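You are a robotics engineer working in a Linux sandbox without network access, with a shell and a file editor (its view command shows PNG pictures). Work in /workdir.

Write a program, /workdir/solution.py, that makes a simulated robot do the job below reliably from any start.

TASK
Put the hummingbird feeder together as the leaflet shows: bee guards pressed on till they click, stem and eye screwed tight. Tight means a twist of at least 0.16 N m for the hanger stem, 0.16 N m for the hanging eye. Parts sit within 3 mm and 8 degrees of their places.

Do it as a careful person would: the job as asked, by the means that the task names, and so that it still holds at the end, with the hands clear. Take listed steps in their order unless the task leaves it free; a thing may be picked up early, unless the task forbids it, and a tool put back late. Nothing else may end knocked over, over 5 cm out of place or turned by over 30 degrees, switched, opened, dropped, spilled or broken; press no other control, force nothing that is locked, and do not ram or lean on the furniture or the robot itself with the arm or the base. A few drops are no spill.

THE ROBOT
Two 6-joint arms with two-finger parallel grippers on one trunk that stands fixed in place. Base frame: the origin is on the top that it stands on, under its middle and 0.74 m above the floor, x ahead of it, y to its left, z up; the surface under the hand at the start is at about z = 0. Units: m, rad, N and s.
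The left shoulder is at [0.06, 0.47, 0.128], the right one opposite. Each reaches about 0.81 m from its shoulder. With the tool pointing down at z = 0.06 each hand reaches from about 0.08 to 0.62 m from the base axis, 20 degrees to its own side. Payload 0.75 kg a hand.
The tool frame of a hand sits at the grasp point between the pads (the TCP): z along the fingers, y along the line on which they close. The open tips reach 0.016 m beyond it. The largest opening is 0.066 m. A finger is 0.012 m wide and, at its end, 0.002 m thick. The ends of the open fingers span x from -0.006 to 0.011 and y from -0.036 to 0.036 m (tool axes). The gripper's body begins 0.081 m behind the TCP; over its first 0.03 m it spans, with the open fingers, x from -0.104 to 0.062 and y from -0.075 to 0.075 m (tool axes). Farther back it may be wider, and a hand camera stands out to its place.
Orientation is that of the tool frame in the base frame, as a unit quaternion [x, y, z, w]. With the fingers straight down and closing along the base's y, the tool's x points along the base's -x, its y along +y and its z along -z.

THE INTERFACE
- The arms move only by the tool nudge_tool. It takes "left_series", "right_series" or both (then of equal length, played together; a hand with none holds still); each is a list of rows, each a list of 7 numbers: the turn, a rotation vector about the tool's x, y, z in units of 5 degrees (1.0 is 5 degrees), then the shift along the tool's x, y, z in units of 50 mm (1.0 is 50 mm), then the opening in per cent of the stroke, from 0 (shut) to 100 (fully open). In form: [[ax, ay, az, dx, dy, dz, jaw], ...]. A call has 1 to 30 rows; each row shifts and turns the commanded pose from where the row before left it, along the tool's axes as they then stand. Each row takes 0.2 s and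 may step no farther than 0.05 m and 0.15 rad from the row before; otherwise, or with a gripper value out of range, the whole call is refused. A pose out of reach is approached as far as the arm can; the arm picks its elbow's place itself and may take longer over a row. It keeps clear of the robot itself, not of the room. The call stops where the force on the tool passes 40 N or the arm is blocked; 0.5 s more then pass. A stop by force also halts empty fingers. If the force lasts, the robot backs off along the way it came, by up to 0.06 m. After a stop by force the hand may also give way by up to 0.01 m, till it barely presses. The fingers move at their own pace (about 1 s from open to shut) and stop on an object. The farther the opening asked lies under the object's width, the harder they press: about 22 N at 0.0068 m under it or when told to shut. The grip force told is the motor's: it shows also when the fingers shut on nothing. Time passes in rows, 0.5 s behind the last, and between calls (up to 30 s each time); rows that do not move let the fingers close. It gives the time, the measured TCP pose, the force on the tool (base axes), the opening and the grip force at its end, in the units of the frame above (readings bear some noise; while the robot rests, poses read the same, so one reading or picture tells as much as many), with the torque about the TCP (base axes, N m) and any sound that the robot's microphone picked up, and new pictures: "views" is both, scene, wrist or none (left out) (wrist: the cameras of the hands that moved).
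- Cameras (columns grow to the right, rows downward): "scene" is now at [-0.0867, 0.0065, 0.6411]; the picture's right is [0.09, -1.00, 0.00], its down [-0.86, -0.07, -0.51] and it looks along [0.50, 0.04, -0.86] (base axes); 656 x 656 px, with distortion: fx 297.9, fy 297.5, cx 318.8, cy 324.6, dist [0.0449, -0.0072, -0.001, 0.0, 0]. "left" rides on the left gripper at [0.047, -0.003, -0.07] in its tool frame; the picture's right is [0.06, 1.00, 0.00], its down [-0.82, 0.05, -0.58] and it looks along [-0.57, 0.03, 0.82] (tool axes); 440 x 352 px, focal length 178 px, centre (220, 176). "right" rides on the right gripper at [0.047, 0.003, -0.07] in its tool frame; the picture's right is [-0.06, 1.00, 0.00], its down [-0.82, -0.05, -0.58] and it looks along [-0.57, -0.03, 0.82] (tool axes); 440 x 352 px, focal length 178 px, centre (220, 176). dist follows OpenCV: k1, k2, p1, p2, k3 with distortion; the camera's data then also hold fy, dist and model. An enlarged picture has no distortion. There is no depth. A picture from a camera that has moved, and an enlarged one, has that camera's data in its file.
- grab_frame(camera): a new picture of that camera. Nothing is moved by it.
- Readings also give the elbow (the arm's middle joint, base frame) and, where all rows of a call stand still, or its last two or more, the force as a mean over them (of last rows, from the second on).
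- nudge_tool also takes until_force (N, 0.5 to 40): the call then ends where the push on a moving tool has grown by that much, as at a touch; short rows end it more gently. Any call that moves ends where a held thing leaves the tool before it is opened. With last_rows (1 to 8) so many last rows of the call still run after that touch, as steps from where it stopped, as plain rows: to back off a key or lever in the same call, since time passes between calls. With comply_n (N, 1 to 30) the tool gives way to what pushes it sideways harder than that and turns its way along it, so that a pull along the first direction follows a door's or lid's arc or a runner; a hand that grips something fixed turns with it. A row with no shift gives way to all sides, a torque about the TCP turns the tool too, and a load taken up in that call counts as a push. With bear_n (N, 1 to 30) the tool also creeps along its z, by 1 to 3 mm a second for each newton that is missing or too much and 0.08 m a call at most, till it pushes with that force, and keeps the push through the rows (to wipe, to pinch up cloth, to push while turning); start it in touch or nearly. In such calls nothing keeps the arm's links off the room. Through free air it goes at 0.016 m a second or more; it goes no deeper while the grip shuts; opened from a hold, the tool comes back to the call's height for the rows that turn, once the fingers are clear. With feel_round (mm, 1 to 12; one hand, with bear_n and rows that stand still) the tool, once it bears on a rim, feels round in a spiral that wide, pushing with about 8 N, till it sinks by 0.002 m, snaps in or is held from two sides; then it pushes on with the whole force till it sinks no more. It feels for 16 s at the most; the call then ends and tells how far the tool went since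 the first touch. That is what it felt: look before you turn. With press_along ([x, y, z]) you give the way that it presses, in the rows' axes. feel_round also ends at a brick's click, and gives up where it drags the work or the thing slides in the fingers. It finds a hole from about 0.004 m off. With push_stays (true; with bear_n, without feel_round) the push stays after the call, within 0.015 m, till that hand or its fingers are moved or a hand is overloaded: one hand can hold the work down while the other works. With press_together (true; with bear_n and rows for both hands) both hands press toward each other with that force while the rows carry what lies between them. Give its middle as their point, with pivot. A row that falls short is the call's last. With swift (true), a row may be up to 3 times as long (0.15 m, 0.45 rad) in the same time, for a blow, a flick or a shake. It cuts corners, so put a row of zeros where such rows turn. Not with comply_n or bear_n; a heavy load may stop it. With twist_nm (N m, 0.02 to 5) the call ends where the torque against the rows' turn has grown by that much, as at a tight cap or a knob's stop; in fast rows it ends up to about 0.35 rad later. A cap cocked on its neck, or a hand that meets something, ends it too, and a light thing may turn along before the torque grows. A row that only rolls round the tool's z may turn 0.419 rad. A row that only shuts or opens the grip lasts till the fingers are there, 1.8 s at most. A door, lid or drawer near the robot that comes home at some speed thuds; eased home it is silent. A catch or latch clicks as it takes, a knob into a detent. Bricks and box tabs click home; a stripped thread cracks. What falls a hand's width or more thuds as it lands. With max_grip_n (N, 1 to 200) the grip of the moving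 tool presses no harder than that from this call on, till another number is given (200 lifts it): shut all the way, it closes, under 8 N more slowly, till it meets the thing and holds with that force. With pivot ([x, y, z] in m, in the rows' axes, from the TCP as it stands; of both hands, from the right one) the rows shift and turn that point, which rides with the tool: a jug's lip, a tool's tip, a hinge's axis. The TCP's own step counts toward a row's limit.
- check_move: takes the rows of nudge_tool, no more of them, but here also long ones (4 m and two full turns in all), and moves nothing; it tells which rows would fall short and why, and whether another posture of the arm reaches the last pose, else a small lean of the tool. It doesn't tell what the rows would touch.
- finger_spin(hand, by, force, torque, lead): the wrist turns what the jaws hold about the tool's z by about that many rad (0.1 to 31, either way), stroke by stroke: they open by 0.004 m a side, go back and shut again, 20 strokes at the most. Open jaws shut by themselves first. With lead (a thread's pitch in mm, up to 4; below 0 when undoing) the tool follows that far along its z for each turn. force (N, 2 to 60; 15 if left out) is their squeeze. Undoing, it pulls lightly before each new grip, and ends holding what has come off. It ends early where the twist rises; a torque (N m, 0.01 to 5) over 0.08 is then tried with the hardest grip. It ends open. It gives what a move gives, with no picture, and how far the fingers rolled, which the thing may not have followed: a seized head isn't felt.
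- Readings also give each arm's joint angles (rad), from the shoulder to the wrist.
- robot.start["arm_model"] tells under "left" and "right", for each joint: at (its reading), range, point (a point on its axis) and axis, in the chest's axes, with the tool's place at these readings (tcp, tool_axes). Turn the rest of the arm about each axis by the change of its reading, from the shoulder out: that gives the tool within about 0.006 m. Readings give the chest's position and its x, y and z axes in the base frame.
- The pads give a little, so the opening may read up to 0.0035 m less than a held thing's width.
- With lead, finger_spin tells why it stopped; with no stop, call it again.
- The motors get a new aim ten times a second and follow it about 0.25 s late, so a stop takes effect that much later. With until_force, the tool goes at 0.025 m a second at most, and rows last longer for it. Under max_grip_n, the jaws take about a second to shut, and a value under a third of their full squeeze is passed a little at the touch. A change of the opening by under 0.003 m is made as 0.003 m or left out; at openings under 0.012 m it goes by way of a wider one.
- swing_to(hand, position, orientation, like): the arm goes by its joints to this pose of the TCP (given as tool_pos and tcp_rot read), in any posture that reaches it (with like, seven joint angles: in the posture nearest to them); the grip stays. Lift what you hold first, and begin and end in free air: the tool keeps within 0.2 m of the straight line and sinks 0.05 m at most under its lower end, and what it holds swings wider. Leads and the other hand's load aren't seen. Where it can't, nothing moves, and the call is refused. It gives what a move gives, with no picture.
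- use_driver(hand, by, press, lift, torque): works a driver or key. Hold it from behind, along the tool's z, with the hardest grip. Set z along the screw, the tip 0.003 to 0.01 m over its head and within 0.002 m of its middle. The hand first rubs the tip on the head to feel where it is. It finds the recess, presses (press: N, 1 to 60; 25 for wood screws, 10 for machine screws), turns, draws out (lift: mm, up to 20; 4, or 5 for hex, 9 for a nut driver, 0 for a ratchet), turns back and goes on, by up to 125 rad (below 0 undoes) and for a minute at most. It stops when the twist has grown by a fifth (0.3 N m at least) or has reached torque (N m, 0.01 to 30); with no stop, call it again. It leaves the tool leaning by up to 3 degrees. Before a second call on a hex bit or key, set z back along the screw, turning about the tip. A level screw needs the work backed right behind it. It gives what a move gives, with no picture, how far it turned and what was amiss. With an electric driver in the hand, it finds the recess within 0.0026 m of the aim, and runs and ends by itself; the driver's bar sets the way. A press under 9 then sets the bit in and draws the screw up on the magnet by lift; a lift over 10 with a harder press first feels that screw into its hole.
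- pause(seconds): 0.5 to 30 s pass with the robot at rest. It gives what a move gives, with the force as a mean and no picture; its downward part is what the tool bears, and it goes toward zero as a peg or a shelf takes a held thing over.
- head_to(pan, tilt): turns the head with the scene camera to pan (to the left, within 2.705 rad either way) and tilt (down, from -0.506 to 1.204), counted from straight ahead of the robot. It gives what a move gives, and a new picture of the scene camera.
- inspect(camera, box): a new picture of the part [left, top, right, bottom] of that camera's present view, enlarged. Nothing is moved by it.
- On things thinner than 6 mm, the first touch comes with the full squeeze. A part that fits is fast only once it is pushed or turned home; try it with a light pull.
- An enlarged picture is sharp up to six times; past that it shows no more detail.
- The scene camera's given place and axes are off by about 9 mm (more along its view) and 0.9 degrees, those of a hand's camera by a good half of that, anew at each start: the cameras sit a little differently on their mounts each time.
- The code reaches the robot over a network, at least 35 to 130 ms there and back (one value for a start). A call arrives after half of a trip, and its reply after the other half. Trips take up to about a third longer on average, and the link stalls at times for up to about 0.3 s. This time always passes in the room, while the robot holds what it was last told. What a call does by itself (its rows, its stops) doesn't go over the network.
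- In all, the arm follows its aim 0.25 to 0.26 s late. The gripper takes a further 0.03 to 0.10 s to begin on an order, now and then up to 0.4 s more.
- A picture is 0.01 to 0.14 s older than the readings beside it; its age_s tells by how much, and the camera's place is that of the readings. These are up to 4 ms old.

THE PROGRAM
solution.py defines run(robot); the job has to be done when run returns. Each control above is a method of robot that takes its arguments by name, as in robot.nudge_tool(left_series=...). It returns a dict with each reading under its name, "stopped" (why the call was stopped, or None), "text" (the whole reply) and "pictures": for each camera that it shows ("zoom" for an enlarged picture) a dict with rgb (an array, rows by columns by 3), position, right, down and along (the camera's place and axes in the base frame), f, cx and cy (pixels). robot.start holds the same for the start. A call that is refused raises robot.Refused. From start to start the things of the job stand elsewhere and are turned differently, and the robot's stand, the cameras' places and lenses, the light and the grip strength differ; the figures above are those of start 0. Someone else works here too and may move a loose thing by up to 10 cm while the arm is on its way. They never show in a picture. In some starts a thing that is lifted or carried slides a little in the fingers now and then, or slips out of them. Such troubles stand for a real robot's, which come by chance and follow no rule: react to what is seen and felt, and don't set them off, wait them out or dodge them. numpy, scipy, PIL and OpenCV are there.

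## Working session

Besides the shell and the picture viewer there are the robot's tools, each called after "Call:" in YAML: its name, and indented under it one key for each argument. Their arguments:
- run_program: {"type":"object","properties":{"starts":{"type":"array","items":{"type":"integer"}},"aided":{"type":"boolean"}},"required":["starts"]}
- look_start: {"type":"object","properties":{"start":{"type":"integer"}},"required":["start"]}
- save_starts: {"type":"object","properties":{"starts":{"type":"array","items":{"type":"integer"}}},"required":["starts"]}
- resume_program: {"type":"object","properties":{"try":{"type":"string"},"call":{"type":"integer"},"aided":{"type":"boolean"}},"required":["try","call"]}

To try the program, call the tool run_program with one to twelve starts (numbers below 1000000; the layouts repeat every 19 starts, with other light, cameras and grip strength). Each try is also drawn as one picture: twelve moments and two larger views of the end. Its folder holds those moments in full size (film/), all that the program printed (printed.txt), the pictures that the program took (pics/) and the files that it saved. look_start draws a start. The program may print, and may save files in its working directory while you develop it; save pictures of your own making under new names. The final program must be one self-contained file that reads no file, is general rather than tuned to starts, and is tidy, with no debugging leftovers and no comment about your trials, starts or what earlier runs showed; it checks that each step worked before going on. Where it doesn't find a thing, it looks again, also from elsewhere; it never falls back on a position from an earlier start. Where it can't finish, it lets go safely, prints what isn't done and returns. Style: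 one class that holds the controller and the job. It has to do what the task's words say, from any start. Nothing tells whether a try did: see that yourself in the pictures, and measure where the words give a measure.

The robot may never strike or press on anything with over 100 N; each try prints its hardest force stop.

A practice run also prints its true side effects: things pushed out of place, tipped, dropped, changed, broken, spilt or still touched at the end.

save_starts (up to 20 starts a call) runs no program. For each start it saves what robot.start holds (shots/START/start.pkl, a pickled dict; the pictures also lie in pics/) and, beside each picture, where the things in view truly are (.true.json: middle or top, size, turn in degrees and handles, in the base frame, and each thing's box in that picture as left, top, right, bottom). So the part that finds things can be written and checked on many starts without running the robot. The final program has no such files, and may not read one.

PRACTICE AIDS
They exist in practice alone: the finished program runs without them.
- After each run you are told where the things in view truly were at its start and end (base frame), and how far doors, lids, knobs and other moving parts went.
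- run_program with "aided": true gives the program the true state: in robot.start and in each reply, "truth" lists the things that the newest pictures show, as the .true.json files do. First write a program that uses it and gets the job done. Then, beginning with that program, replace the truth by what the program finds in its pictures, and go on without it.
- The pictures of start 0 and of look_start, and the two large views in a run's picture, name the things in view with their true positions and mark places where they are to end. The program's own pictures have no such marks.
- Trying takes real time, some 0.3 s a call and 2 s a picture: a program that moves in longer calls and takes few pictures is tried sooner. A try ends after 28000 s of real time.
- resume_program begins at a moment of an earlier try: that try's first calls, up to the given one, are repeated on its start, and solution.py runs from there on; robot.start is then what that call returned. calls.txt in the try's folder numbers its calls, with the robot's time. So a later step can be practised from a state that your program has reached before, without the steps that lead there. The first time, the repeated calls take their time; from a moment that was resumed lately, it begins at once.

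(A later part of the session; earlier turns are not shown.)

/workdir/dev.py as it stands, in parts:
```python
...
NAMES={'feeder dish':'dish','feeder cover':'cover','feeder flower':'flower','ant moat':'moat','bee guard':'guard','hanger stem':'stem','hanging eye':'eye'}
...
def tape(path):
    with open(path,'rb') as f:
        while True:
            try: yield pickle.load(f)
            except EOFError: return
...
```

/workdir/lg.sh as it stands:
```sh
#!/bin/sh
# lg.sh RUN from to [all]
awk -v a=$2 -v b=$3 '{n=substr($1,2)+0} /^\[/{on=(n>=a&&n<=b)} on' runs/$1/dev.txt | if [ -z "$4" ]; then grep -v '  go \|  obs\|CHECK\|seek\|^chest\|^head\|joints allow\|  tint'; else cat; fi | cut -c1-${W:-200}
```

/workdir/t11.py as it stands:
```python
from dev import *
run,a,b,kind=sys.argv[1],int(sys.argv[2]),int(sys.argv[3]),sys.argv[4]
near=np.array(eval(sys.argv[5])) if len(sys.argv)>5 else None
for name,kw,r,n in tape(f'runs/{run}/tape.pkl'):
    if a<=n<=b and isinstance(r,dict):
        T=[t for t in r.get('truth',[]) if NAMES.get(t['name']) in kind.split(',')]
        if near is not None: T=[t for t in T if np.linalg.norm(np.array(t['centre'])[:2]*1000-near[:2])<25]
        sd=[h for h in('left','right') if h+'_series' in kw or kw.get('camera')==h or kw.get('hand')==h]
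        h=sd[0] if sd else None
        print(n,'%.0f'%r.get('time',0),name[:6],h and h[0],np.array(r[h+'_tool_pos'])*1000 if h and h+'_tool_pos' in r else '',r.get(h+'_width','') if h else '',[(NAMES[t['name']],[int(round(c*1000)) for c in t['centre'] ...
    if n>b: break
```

View /workdir/v/b.png

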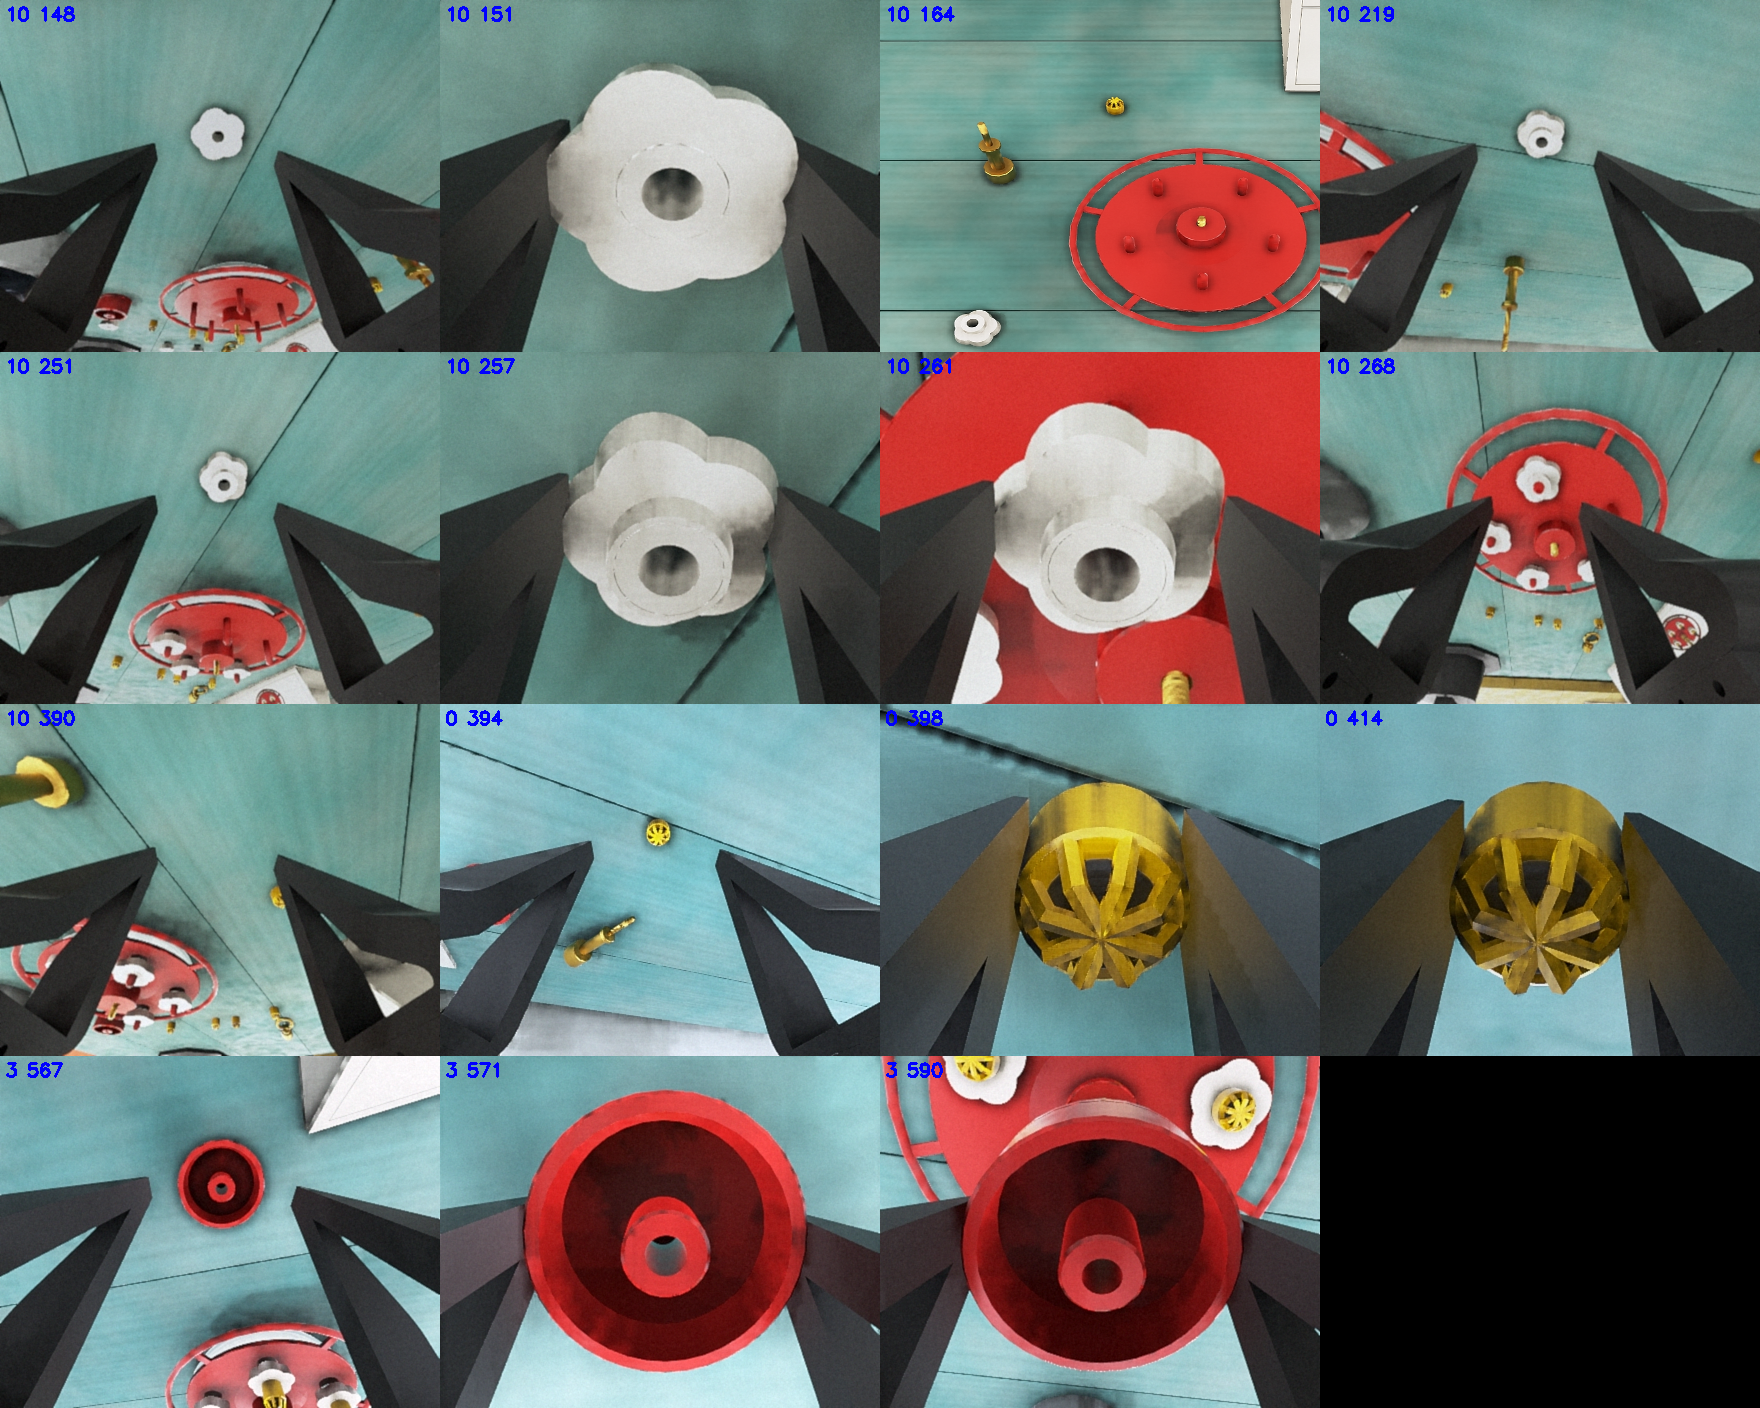

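```bash
cd /workdir && ./lg.sh 024_start3 282 284 all | tail -5 | cut -c1-170; ./lg.sh 024_start5 520 541 all | grep -v seek | tail -14 | cut -c1-170; ./lg.sh 024_start5 694 698 all | tail -6 | cut -c1-200; python3 t11.py 024_start5 521 540 moat,stem | cut -c1-150 | sed -n '1,5p;17,20p'; python3 t11.py 024_start5 372 387 dish,stem,cover | cut -c1-190 | sed -n '1,7p;14,16p';  python3 t11.py 024_start12 487 504 moat,stem | cut -c1-150
```

```text
[283 420s]   go l 3 [237  47  91] e [ 1.1  1.7 -2.2] dq [ 3  2  5  3 -2 -3] F [0.6, 0.5, -0.9]
[284 420s]   obs left z1.2 cover1 False share 0.79/827 d [ 0. -0.  0.] [-0.  0.  0.] err [-6.  -6.2 -0.1] tilt 0
[284 420s] fit RAISED RuntimeError("the feeder isn't where it was seen") 
[284 420s] FREE HANDS
[284 420s] withdraw left
[521 787s]   go l 13 [271  13 177] e [-2.6 -0.3  0.9] dq [-4 -3  3 -2  1  3] F [-1.5, 4.6, -2.2]
[522 787s]   obs left z1.5 cover1 True share 0.95/828 d [-0.11 -0.21  0.14] [-0.   0.  -0.1] err [ 9.6 -0.3 -0.7] tilt 0
[523 787s]   obs left z2.4 moat13 True share 0.60/321 d [ 0.1   0.02 -0.05] [-0.1 -0.2  0.2] err [ 9.1 -1.  -0.6] tilt 1
[524 787s]   obs left z5.4 stem12 True share 0.84/57 d [-0.21 -0.65  0.04] [ 0.  -0.  -0.1] err [10.4  0.2 -0. ] tilt 0
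[525 789s]   go l 3 [276  13 164] e [ 0.6 -0.3  0.6] dq [ 2 -3  2 -3 -5  0] F [0.2, -0.7, 1.9]
[526 790s]   go l 3 [277  12 159] e [ 0.8 -0.   5.5] dq [  1 -11  -1   0  -3  -1] F [-1.1, 2.3, 4.3]
[538 803s] enter moat13 False off [ 0.19  3.45 26.96] entry 33.9 calls 14
[539 804s]   go l 3 [274  13 178] e [-1.3 -0.2  1.8] dq [ -3   4 -13   2  14  -1] F [-0.1, 0.1, -0.6]
[540 804s]   obs left z1.5 cover1 False share 0.96/824 d [-0.  0.  0.] [0. 0. 0.] err [ 8.6 -3.3 -0.7] tilt 0
[540 804s] fit RAISED RuntimeError("the feeder isn't where it was seen") 
[540 804s] FREE HANDS
[540 804s] withdraw left
[541 806s]   go l 4 [272  14 210] e [-1.7  0.8 -0.3] dq [-1 -8 15 -2 -6 -2] F [-2.8, 3.6, -2.4]
[541 806s] put_down left moat13 [425 125   0]/0
[695 1064s] roll -0.56 -> 0.25 True T -0.01 F [-1.2, -0.6, -2.1] [-0.4, -0.4, 1.1] w 0.0198 off [-9.64 -6.37  0.61] None
[696 1065s] withdraw right
[697 1067s]   go r 5 [358 -58  83] e [ 0.5 -1.   0.7] dq [-1 -4  1 -6  0 -5] F [0.4, 0.1, -1.2]
[698 1067s]   obs left z1.3 cover1 False share 0.11/768 d [0. 0. 0.] [ 0. -0. -0.] err [ 0.1 -9.1 -0.4] tilt 0
[698 1067s] screw_tight RAISED RuntimeError("the feeder isn't where it was seen") 
[698 1067s] FREE HANDS
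521 787 nudge_ l [268.8  25.5 178. ] 0.051 [('moat', [260, 13, 170], -10.0, 1), ('stem', [262, 12, 96], -81.0, 0)]
522 0 inspec l   [('moat', [260, 13, 170], -10.0, 1), ('stem', [262, 12, 96], -81.0, 0)]
523 0 inspec l   [('moat', [260, 13, 170], -10.0, 1), ('stem', [262, 12, 96], -81.0, 0)]
524 0 inspec l   [('moat', [260, 13, 170], -10.0, 1), ('stem', [262, 12, 96], -81.0, 0)]
525 789 nudge_ l [273.2  25.8 164.5] 0.051 [('moat', [265, 13, 157], -10.0, 1), ('stem', [262, 12, 96], -81.0, 0)]
537 802 nudge_ l [271.8  25.  159.1] 0.051 [('moat', [263, 12, 151], -10.0, 2), ('stem', [262, 12, 96], -81.0, 0)]
538 803 nudge_ l [271.8  28.9 153.8] 0.051 [('moat', [263, 16, 146], -10.0, 2), ('stem', [263, 15, 96], -81.0, 0)]
539 804 nudge_ l [271.4  25.8 179.2] 0.051 [('moat', [263, 13, 171], -10.0, 1), ('stem', [263, 16, 96], -81.0, 0)]
540 0 inspec l   [('moat', [263, 13, 171], -10.0, 1), ('stem', [263, 16, 96], -81.0, 0)]
372 0 grab_f l   [('dish', [251, -4, 32], 5.0, 0), ('cover', [251, -4, 44], -39.0, 0), ('stem', [469, 321, 44], -82.0, 0)]
373 570 nudge_ l [468.  327.   61.3] 0.0235 [('dish', [251, -4, 32], 5.0, 0), ('cover', [251, -4, 44], -39.0, 0), ('stem', [468, 322, 85], -82.0, 1)]
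374 574 nudge_ l [256.1  12.9 119.9] 0.0235 [('dish', [251, -4, 32], 5.0, 0), ('cover', [251, -4, 44], -39.0, 0), ('stem', [249, -2, 145], -82.0, 1)]
375 0 grab_f l   [('dish', [251, -4, 32], 5.0, 0), ('cover', [251, -4, 44], -39.0, 0), ('stem', [249, -2, 145], -82.0, 1)]
376 576 nudge_ l [259.2  10.9  89.4] 0.0235 [('dish', [251, -4, 32], 5.0, 0), ('cover', [251, -4, 44], -39.0, 0), ('stem', [251, -4, 114], -81.0, 0)]
377 577 nudge_ l [257.5  13.   87.7] 0.0235 [('dish', [251, -4, 32], 5.0, 0), ('cover', [251, -4, 44], -39.0, 0), ('stem', [250, -2, 112], -81.0, 1)]
378 578 nudge_ l [257.7  12.7  87.8] 0.0235 [('dish', [251, -4, 32], 5.0, 0), ('cover', [251, -4, 44], -39.0, 0), ('stem', [251, -2, 112], -81.0, 1)]
385 586 nudge_ l [257.5  11.8  83.4] 0.0235 [('dish', [251, -4, 32], 5.0, 0), ('cover', [251, -4, 44], -39.0, 0), ('stem', [249, -4, 108], -82.0, 2)]
386 587 nudge_ l [257.5  11.9  83.4] 0.0235 [('dish', [251, -4, 32], 5.0, 0), ('cover', [251, -4, 44], -39.0, 0), ('stem', [249, -4, 108], -82.0, 2)]
387 588 nudge_ l [258.2  10.9  80.8] 0.0235 [('dish', [251, -4, 32], 5.0, 0), ('cover', [251, -4, 44], -39.0, 0), ('stem', [249, -5, 105], -82.0, 3)]
487 749 nudge_ l [254.8 -24.  155.2] 0.0508 [('moat', [257, -16, 147], -51.0, 2), ('stem', [258, -16, 96], 134.0, 0)]
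488 750 nudge_ l [255.5 -25.4 127.9] 0.0508 [('moat', [258, -18, 119], -51.0, 1), ('stem', [258, -17, 96], 134.0, 0)]
489 752 nudge_ l [254.7 -26.2 128. ] 0.0658 [('moat', [258, -18, 118], -51.0, 0), ('stem', [258, -17, 96], 134.0, 0)]
490 754 nudge_ l [254.3 -25.8 168.8] 0.0658 [('moat', [258, -18, 118], -51.0, 0), ('stem', [258, -17, 96], 134.0, 0)]
491 0 grab_f l   [('moat', [258, -18, 118], -51.0, 0), ('stem', [258, -17, 96], 134.0, 0)]
492 759 nudge_ l [273.4 460.6 250.9] 0.0658 [('moat', [258, -18, 118], -51.0, 0), ('stem', [258, -17, 96], 134.0, 0)]
493 765 nudge_ r [ 435.4 -247.5   54.4] 0.0655 [('moat', [258, -18, 118], -51.0, 0), ('stem', [258, -17, 96], 134.0, 0)]
494 0 grab_f r   [('moat', [258, -18, 118], -51.0, 0), ('stem', [258, -17, 96], 134.0, 0)]
495 767 nudge_ r [ 437.5 -245.6   15.9] 0.0505 [('moat', [258, -18, 118], -51.0, 0), ('stem', [258, -17, 96], 134.0, 0)]
496 768 nudge_ r [ 436.2 -248.1   14.4] 0.0505 [('moat', [258, -18, 118], -51.0, 0), ('stem', [258, -17, 96], 134.0, 0)]
497 769 nudge_ r [ 435.9 -248.3   14.1] 0.0328 [('moat', [258, -18, 118], -51.0, 0), ('stem', [258, -17, 96], 134.0, 0)]
498 0 inspec r   [('moat', [258, -18, 118], -51.0, 0), ('stem', [258, -17, 96], 134.0, 0)]
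499 771 nudge_ r [ 435.1 -247.1   51.8] 0.0328 [('moat', [258, -18, 118], -51.0, 0), ('stem', [258, -17, 96], 134.0, 0)]
500 778 nudge_ r [ 445.1 -237.5   72.3] 0.0328 [('moat', [258, -18, 118], -51.0, 0), ('stem', [258, -17, 96], 134.0, 0)]
501 780 nudge_ r [ 437.8 -231.7   79.5] 0.0328 [('moat', [258, -18, 118], -51.0, 0), ('stem', [258, -17, 96], 134.0, 0)]
502 0 inspec r   [('moat', [258, -18, 118], -51.0, 0), ('stem', [258, -17, 96], 134.0, 0)]
503 782 nudge_ r [ 438.2 -230.8   45.3] 0.0328 [('moat', [258, -18, 118], -51.0, 0), ('stem', [258, -17, 96], 134.0, 0)]
504 784 nudge_ r [ 438.6 -230.9   40.6] 0.0328 [('moat', [258, -18, 118], -51.0, 0), ('stem', [258, -17, 96], 134.0, 0)]
```

```bash
cd /workdir && python3 - <<'E'
from dev import *
def show(run,a,b):
  for name,kw,r,n in tape(f'runs/{run}/tape.pkl'):
    if a<=n<=b and isinstance(r,dict) and 'left_tool_pos' in r and name!='grab_frame':
        T={NAMES.get(t['name']):t for t in r.get('truth',[])}
        k=[k for k in kw if k.endswith('series')]
        print(n,name[:5],(k[0][0]+str(len(kw[k[0]]))) if k else kw.get('hand','')[:1],*[f"{h[0]} {np.round(np.array(r[h+'_tool_pos'])*1000,1)} q5 {r[h+'_joint angles'][6]:.2f} F{r[h+'_contact_force']} T{r[h+'_ft_torque'][2]}" for h in('left','right')],'cov',T['cover']['centre'][:2],T['cover']['yaw'],T['cover']['tilt'],*[(k,T[k]['yaw']) for k in('stem','eye') if k in T and T[k]['centre'][2]>.05],(r['stopped'] or '')[:20])
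    if n>b: break
show('024_start5',686,696); print(); show('024_start12',457,464); print(); show('024_start18',694,704)
E
```

```text
686 nudge r4 l [282.6  35.6 152.9] q5 2.75 F[1.5, -2.5, 1.0] T-0.03 r [323.9 -31.8  38.9] q5 1.15 F[-0.6, -0.2, 4.4] T0.06 cov [0.28, 0.022] -100.0 0 ('stem', -101.0) ('eye', 174.0) 
687 nudge r1 l [282.6  35.6 152.9] q5 2.75 F[1.4, -2.1, 0.0] T-0.04 r [322.5 -30.8  38.6] q5 1.14 F[1.3, 0.2, 11.7] T-0.01 cov [0.28, 0.022] -100.0 0 ('stem', -101.0) ('eye', 174.0) 
689 nudge l6 l [282.5  36.  152.9] q5 0.57 F[-0.6, 0.0, -0.4] T0.02 r [322.1 -30.8  38.5] q5 1.14 F[0.1, -0.1, 13.1] T-0.03 cov [0.28, 0.022] -100.0 0 ('stem', -101.0) ('eye', 174.0) 
690 nudge l3 l [287.6  36.7 152.2] q5 0.56 F[-2.2, 2.6, 0.6] T0.0 r [322.  -30.8  38.5] q5 1.14 F[0.4, -0.3, 12.2] T0.04 cov [0.28, 0.022] -100.0 0 ('stem', -101.0) ('eye', 174.0) 
691 nudge l2 l [288.8  34.4 153. ] q5 0.56 F[0.9, -0.6, 0.4] T0.01 r [321.9 -31.   38.5] q5 1.14 F[-0.6, -0.1, 12.5] T0.03 cov [0.28, 0.022] -100.0 0 ('stem', -101.0) ('eye', 174.0) 
692 nudge l1 l [288.6  33.4 152.9] q5 0.56 F[0.4, -1.0, 0.0] T-0.02 r [321.9 -30.9  38.5] q5 1.14 F[0.4, 0.6, 14.0] T0.0 cov [0.28, 0.022] -100.0 0 ('stem', -102.0) ('eye', 174.0) 
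693 nudge l30 l [297.   39.5 153.6] q5 -0.25 F[-0.8, 1.6, -1.0] T-0.01 r [321.6 -30.8  38.7] q5 1.14 F[-1.1, 0.1, 3.2] T0.0 cov [0.29, 0.031] -115.0 1 ('stem', -124.0) ('eye', 133.0) stopped in row 17 (l
694 swing l l [297.   39.6 153.5] q5 -0.25 F[-0.5, 0.0, -1.3] T0.01 r [321.7 -30.7  38.8] q5 1.14 F[-0.3, -0.2, 1.4] T-0.03 cov [0.29, 0.031] -115.0 1 ('stem', -124.0) ('eye', 133.0) 
695 swing r l [297.1  39.7 153.5] q5 -0.25 F[-1.2, -0.6, -2.1] T-0.01 r [321.2 -31.1  38.8] q5 1.15 F[-0.4, -0.4, 1.1] T-0.01 cov [0.29, 0.031] -115.0 1 ('stem', -124.0) ('eye', 133.0) 
696 nudge l3 l [297.2  39.9 153.5] q5 -0.25 F[0.4, -0.2, -0.4] T0.01 r [321.6 -30.8  39. ] q5 1.14 F[1.0, 0.2, -0.2] T-0.03 cov [0.289, 0.031] -115.0 0 ('stem', -124.0) ('eye', 133.0) 

457 nudge l3 l [245.  -19.8  74. ] q5 1.36 F[1.2, -2.2, 0.2] T0.0 r [257.8 -88.5  52.4] q5 0.79 F[-0.1, 0.7, 14.5] T-0.01 cov [0.25, -0.018] 69.0 0 ('stem', 146.0) 
458 nudge l2 l [248.3 -23.1  74. ] q5 1.36 F[0.8, -1.1, 0.2] T0.02 r [257.8 -88.4  52.4] q5 0.79 F[0.2, -0.1, 14.0] T-0.04 cov [0.25, -0.018] 69.0 0 ('stem', 146.0) 
459 nudge l1 l [248.5 -23.2  73. ] q5 1.36 F[1.2, -5.1, 1.2] T0.01 r [257.8 -88.4  52.4] q5 0.79 F[-0.4, -0.8, 13.6] T0.0 cov [0.25, -0.018] 69.0 0 ('stem', 146.0) 
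460 nudge l18 l [253.7 -20.3  73.7] q5 0.72 F[0.5, -1.1, -0.7] T-0.07 r [257.6 -88.   52.6] q5 0.79 F[-0.3, -0.1, 2.1] T-0.01 cov [0.258, -0.016] 58.0 1 ('stem', 134.0) stopped in row 14 (l
461 swing l l [253.6 -20.3  73.7] q5 0.72 F[0.6, -0.6, -2.0] T0.06 r [257.6 -87.9  52.7] q5 0.79 F[-0.7, -0.5, 1.7] T-0.03 cov [0.258, -0.016] 58.0 0 ('stem', 134.0) 
462 swing r l [253.6 -20.2  73.6] q5 0.72 F[0.3, 0.1, -1.7] T0.02 r [257.6 -87.9  52.7] q5 0.79 F[0.7, 0.3, 1.5] T0.01 cov [0.258, -0.016] 58.0 0 ('stem', 134.0) 
463 nudge l3 l [253.1 -19.7  73.6] q5 0.72 F[-0.5, 0.0, -0.9] T-0.03 r [257.8 -88.   52.7] q5 0.79 F[0.5, -0.6, 0.1] T0.05 cov [0.258, -0.016] 58.0 0 ('stem', 134.0) 
464 nudge r6 l [253.1 -19.8  73.9] q5 0.72 F[-0.1, 0.7, -0.3] T0.04 r [ 259.7 -120.7   90.9] q5 0.97 F[0.7, 1.6, -0.8] T-0.02 cov [0.258, -0.016] 58.0 0 ('stem', 134.0) 

694 nudge l2 l [276.1  61.   49.6] q5 1.02 F[-0.7, -0.4, 11.9] T-0.03 r [223.9   8.6 155.6] q5 -2.74 F[-0.2, 0.4, -0.9] T-0.03 cov [0.223, 0.01] -150.0 0 ('stem', 120.0) ('eye', 176.0) 
696 nudge r2 l [275.9  61.   49.5] q5 1.02 F[0.9, -0.5, 11.8] T0.02 r [223.2   8.3 155.5] q5 -2.02 F[-0.6, -1.9, -0.9] T0.02 cov [0.223, 0.01] -150.0 0 ('stem', 120.0) ('eye', 177.0) 
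697 nudge r2 l [275.9  61.   49.5] q5 1.02 F[0.2, 0.1, 11.1] T0.06 r [221.   10.  156.2] q5 -2.02 F[0.1, 0.1, -0.7] T0.01 cov [0.223, 0.01] -150.0 0 ('stem', 120.0) ('eye', 177.0) 
698 nudge r1 l [275.7  61.1  49.5] q5 1.02 F[0.5, -0.5, 11.9] T0.02 r [221.1  10.3 156.3] q5 -2.02 F[-0.4, -1.3, 1.1] T-0.06 cov [0.223, 0.011] -151.0 1 ('stem', 119.0) ('eye', 176.0) 
699 nudge r30 l [275.1  61.2  50. ] q5 1.02 F[-0.9, 0.8, 1.1] T-0.01 r [219.   12.8 155.9] q5 -1.77 F[-0.8, -0.2, 0.1] T-0.03 cov [0.221, 0.014] -156.0 0 ('stem', 113.0) ('eye', 162.0) stopped in row 6 (ri
700 swing l l [274.8  61.4  50.1] q5 1.02 F[-0.7, 0.4, 0.7] T0.02 r [219.   12.8 155.9] q5 -1.77 F[-1.0, -0.5, 0.8] T-0.06 cov [0.221, 0.014] -156.0 0 ('stem', 113.0) ('eye', 162.0) 
701 swing r l [274.9  61.5  50.1] q5 1.02 F[-0.1, 1.3, 1.7] T-0.01 r [219.   12.8 155.9] q5 -1.77 F[1.3, 2.5, 1.4] T0.06 cov [0.221, 0.014] -156.0 0 ('stem', 113.0) ('eye', 162.0) 
702 nudge r3 l [275.   61.5  50.2] q5 1.02 F[-0.6, 1.1, -0.5] T-0.01 r [218.8  13.3 156. ] q5 -1.77 F[0.4, 3.1, 0.4] T0.02 cov [0.221, 0.014] -156.0 0 ('stem', 113.0) ('eye', 162.0) 
703 nudge l6 l [296.4  87.4  84.7] q5 1.07 F[0.6, 0.2, -1.6] T0.02 r [218.8  13.2 156. ] q5 -1.77 F[1.5, 1.9, 0.5] T-0.03 cov [0.221, 0.014] -156.0 0 ('stem', 113.0) ('eye', 162.0) 
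```

```bash
cd /workdir && wc -l src/*.py && cat src/a_geometry.py
```

```text
  297 src/a_geometry.py
  232 src/b_vision.py
  640 src/c_class.py
  148 src/d_job.py
  241 src/e_fit.py
  112 src/f_steps.py
 1670 total
"""Puts the hummingbird feeder together as its leaflet shows.

The parts are found by their colour and outline.  One Kalman filter holds the poses of all parts
and the errors of the cameras and arms, and every picture refines it.  Grasps and paths are planned
on a height map of the table, and each step is checked by sight and feel before the next begins.
"""
from contextlib import suppress
from itertools import islice, product
from types import SimpleNamespace as Record

import cv2
import numpy as np
from scipy.spatial.distance import cdist
from scipy.spatial.transform import Rotation

MM = 0.001
DEG = np.pi / 180
X, Y, Z = 0, 1, 2


def require(condition, trouble):
    if not condition:
        raise RuntimeError(trouble)


# ---------------------------------------------------------------- rigid motions (4 x 4, stackable)

def shift(offset):
    offset = np.asarray(offset, float)
    T = np.tile(np.eye(4), offset.shape[:-1] + (1, 1))
    T[..., :3, 3] = offset
    return T


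def rise(height):
    return shift([0, 0, height])


def turn(axis, angle):
    angle = np.asarray(angle, float)
    T = np.tile(np.eye(4), angle.shape + (1, 1))
    a, b = (axis + 1) % 3, (axis + 2) % 3
    T[..., a, a] = T[..., b, b] = np.cos(angle)
    T[..., b, a], T[..., a, b] = np.sin(angle), -np.sin(angle)
    return T


def inverse(T):
    return np.linalg.inv(T)


def step(twist):
    """The motion of a shift (first three numbers) and a rotation vector (last three)."""
    T = shift(twist[:3])
    T[:3, :3] = Rotation.from_rotvec(twist[3:]).as_matrix()
    return T


def gap(A, B):
    """The twist that leads from A to B, in A's axes."""
    D = inverse(A) @ B
    return np.concatenate([D[..., :3, 3], Rotation.from_matrix(D[..., :3, :3]).as_rotvec()], -1)


def adjoint(T):
    R = T[:3, :3]
    return np.block([[R, np.cross(T[:3, 3], R.T).T], [np.zeros((3, 3)), R]])


def carry(T, points):
    return points @ np.swapaxes(T[..., :3, :3], -1, -2) + T[..., None, :3, 3]


def spread(T, sigma):
    """The covariance, in T's axes, of errors that are given along the base axes."""
    A = np.kron(np.eye(2), T[:3, :3].T)
    return A @ np.diag(np.square(sigma)) @ A.T


def heading(vector):
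    return np.arctan2(vector[..., 1], vector[..., 0])


def lean(T):
    """The angle between a frame's z axis and the vertical."""
    return np.arccos(np.clip(T[..., 2, 2], -1, 1))


def apart(a, b):
    """The distance of two places, seen from above."""
    return np.linalg.norm(np.asarray(a)[..., :2] - np.asarray(b)[..., :2], axis=-1)


def wrap(angle, period=2 * np.pi):
    return (angle + period / 2) % period - period / 2


# ---------------------------------------------------------------- the arms

SHOULDERS = {"left": (0.06, 0.47, 0.128), "right": (0.06, -0.47, 0.128)}
UPPER_ARM, FOREARM, HAND = (0.06, 0, 0.3), 0.3, 0.1998
JOINT_AXES = (Z, Y, Y, X, Y, X)
JOINT_LOW = np.array([-1.1, -1.7, 0.55, -2.6, 0.25, -2.9])  # of the right arm; the left one mirrors it
JOINT_HIGH = np.array([1.315, 1.12, 2.95, 2.6, 2.08, 2.9])
# How far each joint stays behind its aim, in rad: a fixed part, and one for each metre of stretch.
SAG = np.array([[0, 9, -9, 0, 0, 0], [0, -64, 0, 0, 0, 0]]) * 0.001
FRICTION = np.array([[6, 0, 6, 3.5, 3, 5], [0, 24, 0, 0, 0, 0]]) * 0.001
STIFFNESS = 200.0  # of shoulder and elbow, N m per rad
DOWN = turn(Y, np.pi)
STROKE = 66 * MM
PLAY = 16 * MM  # how much wider than a part the fingers open
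PAD_X, TIP_Z = 3 * MM, 16 * MM  # the middle of the fingertips, in the tool frame


def links(side, q):
    """The frames of the six joints and of the tool."""
    offsets = (shift(SHOULDERS[side]), np.eye(4), shift(UPPER_ARM) @ turn(Y, -np.pi / 2),
               shift([FOREARM, 0, 0]), np.eye(4), np.eye(4))
    frames, T = [], np.eye(4)
    for j, (offset, axis) in enumerate(zip(offsets, JOINT_AXES)):
        T = T @ offset @ turn(axis, q[..., j])
        frames.append(T)
    return frames + [T @ turn(Y, np.pi / 2) @ rise(HAND)]


def forward(side, q):
    return links(side, q)[-1]


def backward(side, T):
    """The joint angles for a tool pose, elbow up."""
    wrist = T[..., :3, 3] - HAND * T[..., :3, 2] - SHOULDERS[side]
    upper, crook = np.hypot(UPPER_ARM[0], UPPER_ARM[2]), np.arctan2(UPPER_ARM[0], UPPER_ARM[2])
    span = (wrist ** 2).sum(-1) - upper ** 2 - FOREARM ** 2
    bend = np.arccos(np.clip(span / (2 * upper * FOREARM), -1, 1))
    swing = heading(wrist)
    pitch = (np.arctan2(np.hypot(wrist[..., 0], wrist[..., 1]), wrist[..., 2]) - crook
             - np.arctan2(FOREARM * np.sin(bend), upper + FOREARM * np.cos(bend)))
    M = turn(Y, np.pi / 2 - pitch - bend - crook) @ turn(Z, -swing) @ T @ turn(Y, -np.pi / 2)
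    return np.stack([swing, pitch, bend + crook, np.arctan2(M[..., 1, 0], -M[..., 2, 0]),
                     np.arccos(np.clip(M[..., 0, 0], -1, 1)),
                     np.arctan2(M[..., 0, 1], M[..., 0, 2])], -1)


def within_limits(side, q):
    """The nearest angles that the joints allow."""
    mirror = [-1 if side == "left" else 1, 1, 1, 1, 1, 1]
    return np.clip(q * mirror, JOINT_LOW, JOINT_HIGH) * mirror


def reachable(side, q):
    return (within_limits(side, q) == q).all(-1)


def spares_robot(side, T):
    """Whether the robot lets a tool come this near to the arm's base and to the camera's pole."""
    body, *knuckles = np.moveaxis(carry(T, np.array([[-20, 0, -70], [0, 20, -30], [0, -20, -30]]) * MM), -2, 0)
    return (apart(body, SHOULDERS[side]) > 0.195) & (apart(knuckles, (0, 0)) > 0.092).all(0)


def levers(side, q):
    """How a turn of each joint moves the TCP, one joint a row."""
    *frames, tool = links(side, q)
    return np.array([np.cross(T[:3, axis], (tool - T)[:3, 3]) for T, axis in zip(frames, JOINT_AXES)])


def box_faces(low, high, pitch):
    """Points on the faces of a box given in mm."""
    axes = [np.linspace(a, b, int((b - a) / pitch) + 2) for a, b in zip(low, high)]
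    points = np.stack(np.meshgrid(*axes), -1).reshape(-1, 3)
    return points[((points == low) | (points == high)).any(1)] * MM


GRIPPER_PIECES = [box_faces((-28, -75, -112), (32, 75, -81), 18),
                  box_faces((-106, -25, -135), (62, 25, -81), 18),
                  box_faces((30, -20, -81), (62, 20, -60), 18),
                  box_faces((-45, -45, -235), (45, 45, -112), 30)]
GRIPPER_BODY = np.concatenate(GRIPPER_PIECES)
FOREARM_BODY = box_faces((0, -35, -35), (300, 35, 35), 35)
FINGER_SECTIONS = np.array([  # z, least x, greatest x, inner y, outer y
    [16, -2, 8, 0, 2], [-20, -14.5, 15, 3.5, 18.5], [-45, -20, 23, 5, 42], [-81, -22, 24, 0, 42]])


def fingers(width):
    """The cross sections of both fingers: [finger, section, point, xyz]."""
    depth = np.r_[0, 0.15, 0.3, 0.45, 0.6, 0.8, 1, 1.3, 1.6, 2, 2.5, 3]
    z, x0, x1, y0, y1 = (np.interp(depth, range(4), column) * MM for column in FINGER_SECTIONS.T)
    one = np.stack([np.c_[x0 + (x1 - x0) * a, y + width / 2, z]
                    for a in np.linspace(0, 1, 5) for y in (y0, y1)], 1)
    return np.stack([one, one * [1, -1, 1]])


# ---------------------------------------------------------------- the parts (sizes in mm)

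def turned(profile, at=(0, 0), sides=32):
    """The corners of a convex piece with these (radius, height) pairs."""
    a = np.arange(sides) * 2 * np.pi / sides
    return np.concatenate([np.c_[at[0] + r * np.cos(a), at[1] + r * np.sin(a), np.full(sides, z)]
                           for r, z in profile])


def around(piece, count, phase=0):
    return list(carry(turn(Z, phase + np.arange(count) * 2 * np.pi / count), piece))


def hoop(radius, tube, count):
    section = turned([(tube, 0)], (radius, 0), 12)[:, [0, 2, 1]]
    return around(np.r_[section, carry(turn(Z, 2 * np.pi / count), section)], count)


def solid(colour, sharp, rough=()):
    """A shape of convex pieces.  The outline of the rough ones is trusted less."""
    pieces = list(sharp) + list(rough)
    ends = np.cumsum([0] + [len(piece) for piece in pieces])
    points = np.concatenate(pieces) * MM
    low, high = points.min(0), points.max(0)
    return Record(colour=colour, points=points, pieces=[slice(*e) for e in zip(ends, ends[1:])],
                  trust=np.where(np.arange(len(points)) < ends[len(sharp)], 1, 0.15),
                  middle=(low + high) / 2, radius=(high - low).max() / 2, top=high[2])


PEG_CIRCLE, DECK = 57.8, 3.4  # where the cover's pegs stand
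STUD = turned([(2.85, 29), (2.85, 62.2), (1.9, 63.2)], sides=16)
POST = turned([(9.84, 3.6), (9.84, 28.8)])
BOWL = turned([(62, 0), (78.6, 20), (78.9, 29.1)], sides=60)
SHAPES = {
    "dish": solid("warm", [POST, STUD]),
    "bowl": solid("white", [BOWL]),
    "stud": solid("gold", [turned([(2.85, 52.5), (2.85, 62.2), (1.9, 63.2)], sides=16)]),
    "tip": solid("gold", [turned([(2.83, 78.5), (2.83, 86.9), (1.9, 87.9)], sides=16)]),
    "cover": solid(
        "red",
        [turned([(82.8, 0), (82.8, 3.4)], sides=90), turned([(19, 0), (19, 23)])]
        + around(box_faces((80, -2.93, 0), (100.6, 2.93, 3.2), 30) / MM, 5, 36 * DEG),
        around(turned([(3.9, 0), (3.9, 25), (2.5, 28)], (PEG_CIRCLE, 0), 12), 5)
        + [piece + [0, 0, 2.5] for piece in hoop(100.64, 2.85, 40)]),
    "flower": solid(
        "white",
        [turned([(8.5, 0), (8.5, 14.5)]), turned([(12, 9.3), (12, 14.5)])]
        + around(np.r_[turned([(9.84, 9.3), (9.84, 14.5)], (8.58, 0)),
                       turned([(6.5, 6)], (6, 0))], 5)),
    "guard": solid("gold", [turned([(8.04, 0), (8.04, 9.75), (5.63, 14.7), (1, 16)])]),
    "moat": solid("red", [turned([(25.9, 0), (25.9, 20.9)], sides=60), turned([(6.5, 1), (6.5, 24)])]),
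    "stem": solid("gold", [turned([(12.41, 0), (12.41, 15.7)]), turned([(6.07, 1), (6.07, 54)]),
                           turned([(8.7, 50), (8.7, 54)]),
                           turned([(2.83, 50), (2.83, 86.9), (1.9, 87.9)], sides=16)]),
    "eye": solid("gold", [turned([(10.65, 0), (10.65, 13.3)]), turned([(7.8, 1), (7.8, 17.6)])]
                 + [piece[:, [0, 2, 1]] + [0, 0, 32.68] for piece in hoop(14.37, 2.91, 24)]),
}


def kind_of_part(count, weight, period, grips, leans, base=None, seat=None, entry=0, hover=0, threaded=False):
    """weight: in N.  period: the turn about its axis after which a part looks the same (0: round).
    grips: (height on the axis, distance from the fingertips, width) when it stands, and when it lies.
    leans: the angles from upright at which it can rest.  base, seat: where it belongs.
    entry: how far above the seat it meets its peg or rod.  hover: how far above that it is aimed."""
    return Record(**locals())


KINDS = {
    "dish": kind_of_part(1, 2.5, 0, [(19, 11, 19.7)], [0]),
    "cover": kind_of_part(1, 1.2, 72, [(14, 7, 38)], [0], "dish", (0, 0, 29), 34.2, 16),
    "flower": kind_of_part(5, 0, 72, [(11.5, 9, 35.5)] * 2, [0], "cover", (PEG_CIRCLE, 0, DECK), 24.6, 17),
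    "guard": kind_of_part(5, 0, 0, [(7, 3.5, 16), (6, 6, 16)], [0, 90], "cover", (PEG_CIRCLE, 0, 17.9), 10.1, 17),
    "stem": kind_of_part(1, 0.8, 0, [(9, 5.5, 24.8), (33, 7, 12.1)], [0, 96], "dish", (0, 0, 52), 11.2, 35, True),
    "moat": kind_of_part(1, 0.2, 0, [(13, 8, 51.8), (11, 8, 51.8)], [0], "stem", (0, 0, 54), 33.9, 17),
    "eye": kind_of_part(1, 0.3, 180, [(8, 4.5, 21.3), (32.7, 4, 34.5)], [0, 104], "stem", (0, 0, 78), 9.9, 35, True),
}


def resting(kind, place, yaw, tilt=0.0):
    """The pose of a part that rests with its middle over a place, its axis leaning toward yaw."""
    T = turn(Z, yaw) @ turn(Y, tilt) @ turn(Z, np.pi / 2 if tilt else 0)
    shape = SHAPES[kind]
    lowest = carry(T, shape.points)[..., 2].min(-1) if tilt else 0
    middle = carry(T, shape.middle[None])[..., 0, :]
    middle[..., 2] = lowest
    return shift(place - middle) @ T


def grasps(kind, T, tilt=0, skew=0):
    """The tool poses that grip a part at T, and the width that they grip.  tilt: about the line on which
    the fingers close.  skew: about the axis of the round piece by which a lying part is taken."""
    lies = bool(lean(T) > 0.3)
    height, depth, width = np.array(KINDS[kind].grips[lies]) * MM
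    if lies:
        yaws = heading(T[:3, 2]) + np.array([0, np.pi])
    else:
        first, pitch = {"flower": (18, 36), "eye": (0, 180)}.get(kind, (0, 15))
        yaws = heading(T[:3, 0]) + np.arange(first, 360, pitch) * DEG
    across = 0 if KINDS[kind].threaded and not lies else -PAD_X  # a screw goes on the wrist's axis
    poses = (shift((T @ rise(height))[:3, 3]) @ turn(Z, yaws) @ turn(Z if kind == "eye" else X, skew * DEG)
             @ DOWN @ turn(Y, tilt * DEG) @ shift([across, 0, depth - TIP_Z]))
    tips = carry(poses, fingers(width + PLAY)[:, 0].reshape(-1, 3))[..., 2].min(-1)
    floor = carry(T, SHAPES[kind].points)[:, 2].min() + 1.5 * MM
    poses[:, 2, 3] += np.maximum(floor - tips, 0)
    return poses, width
```

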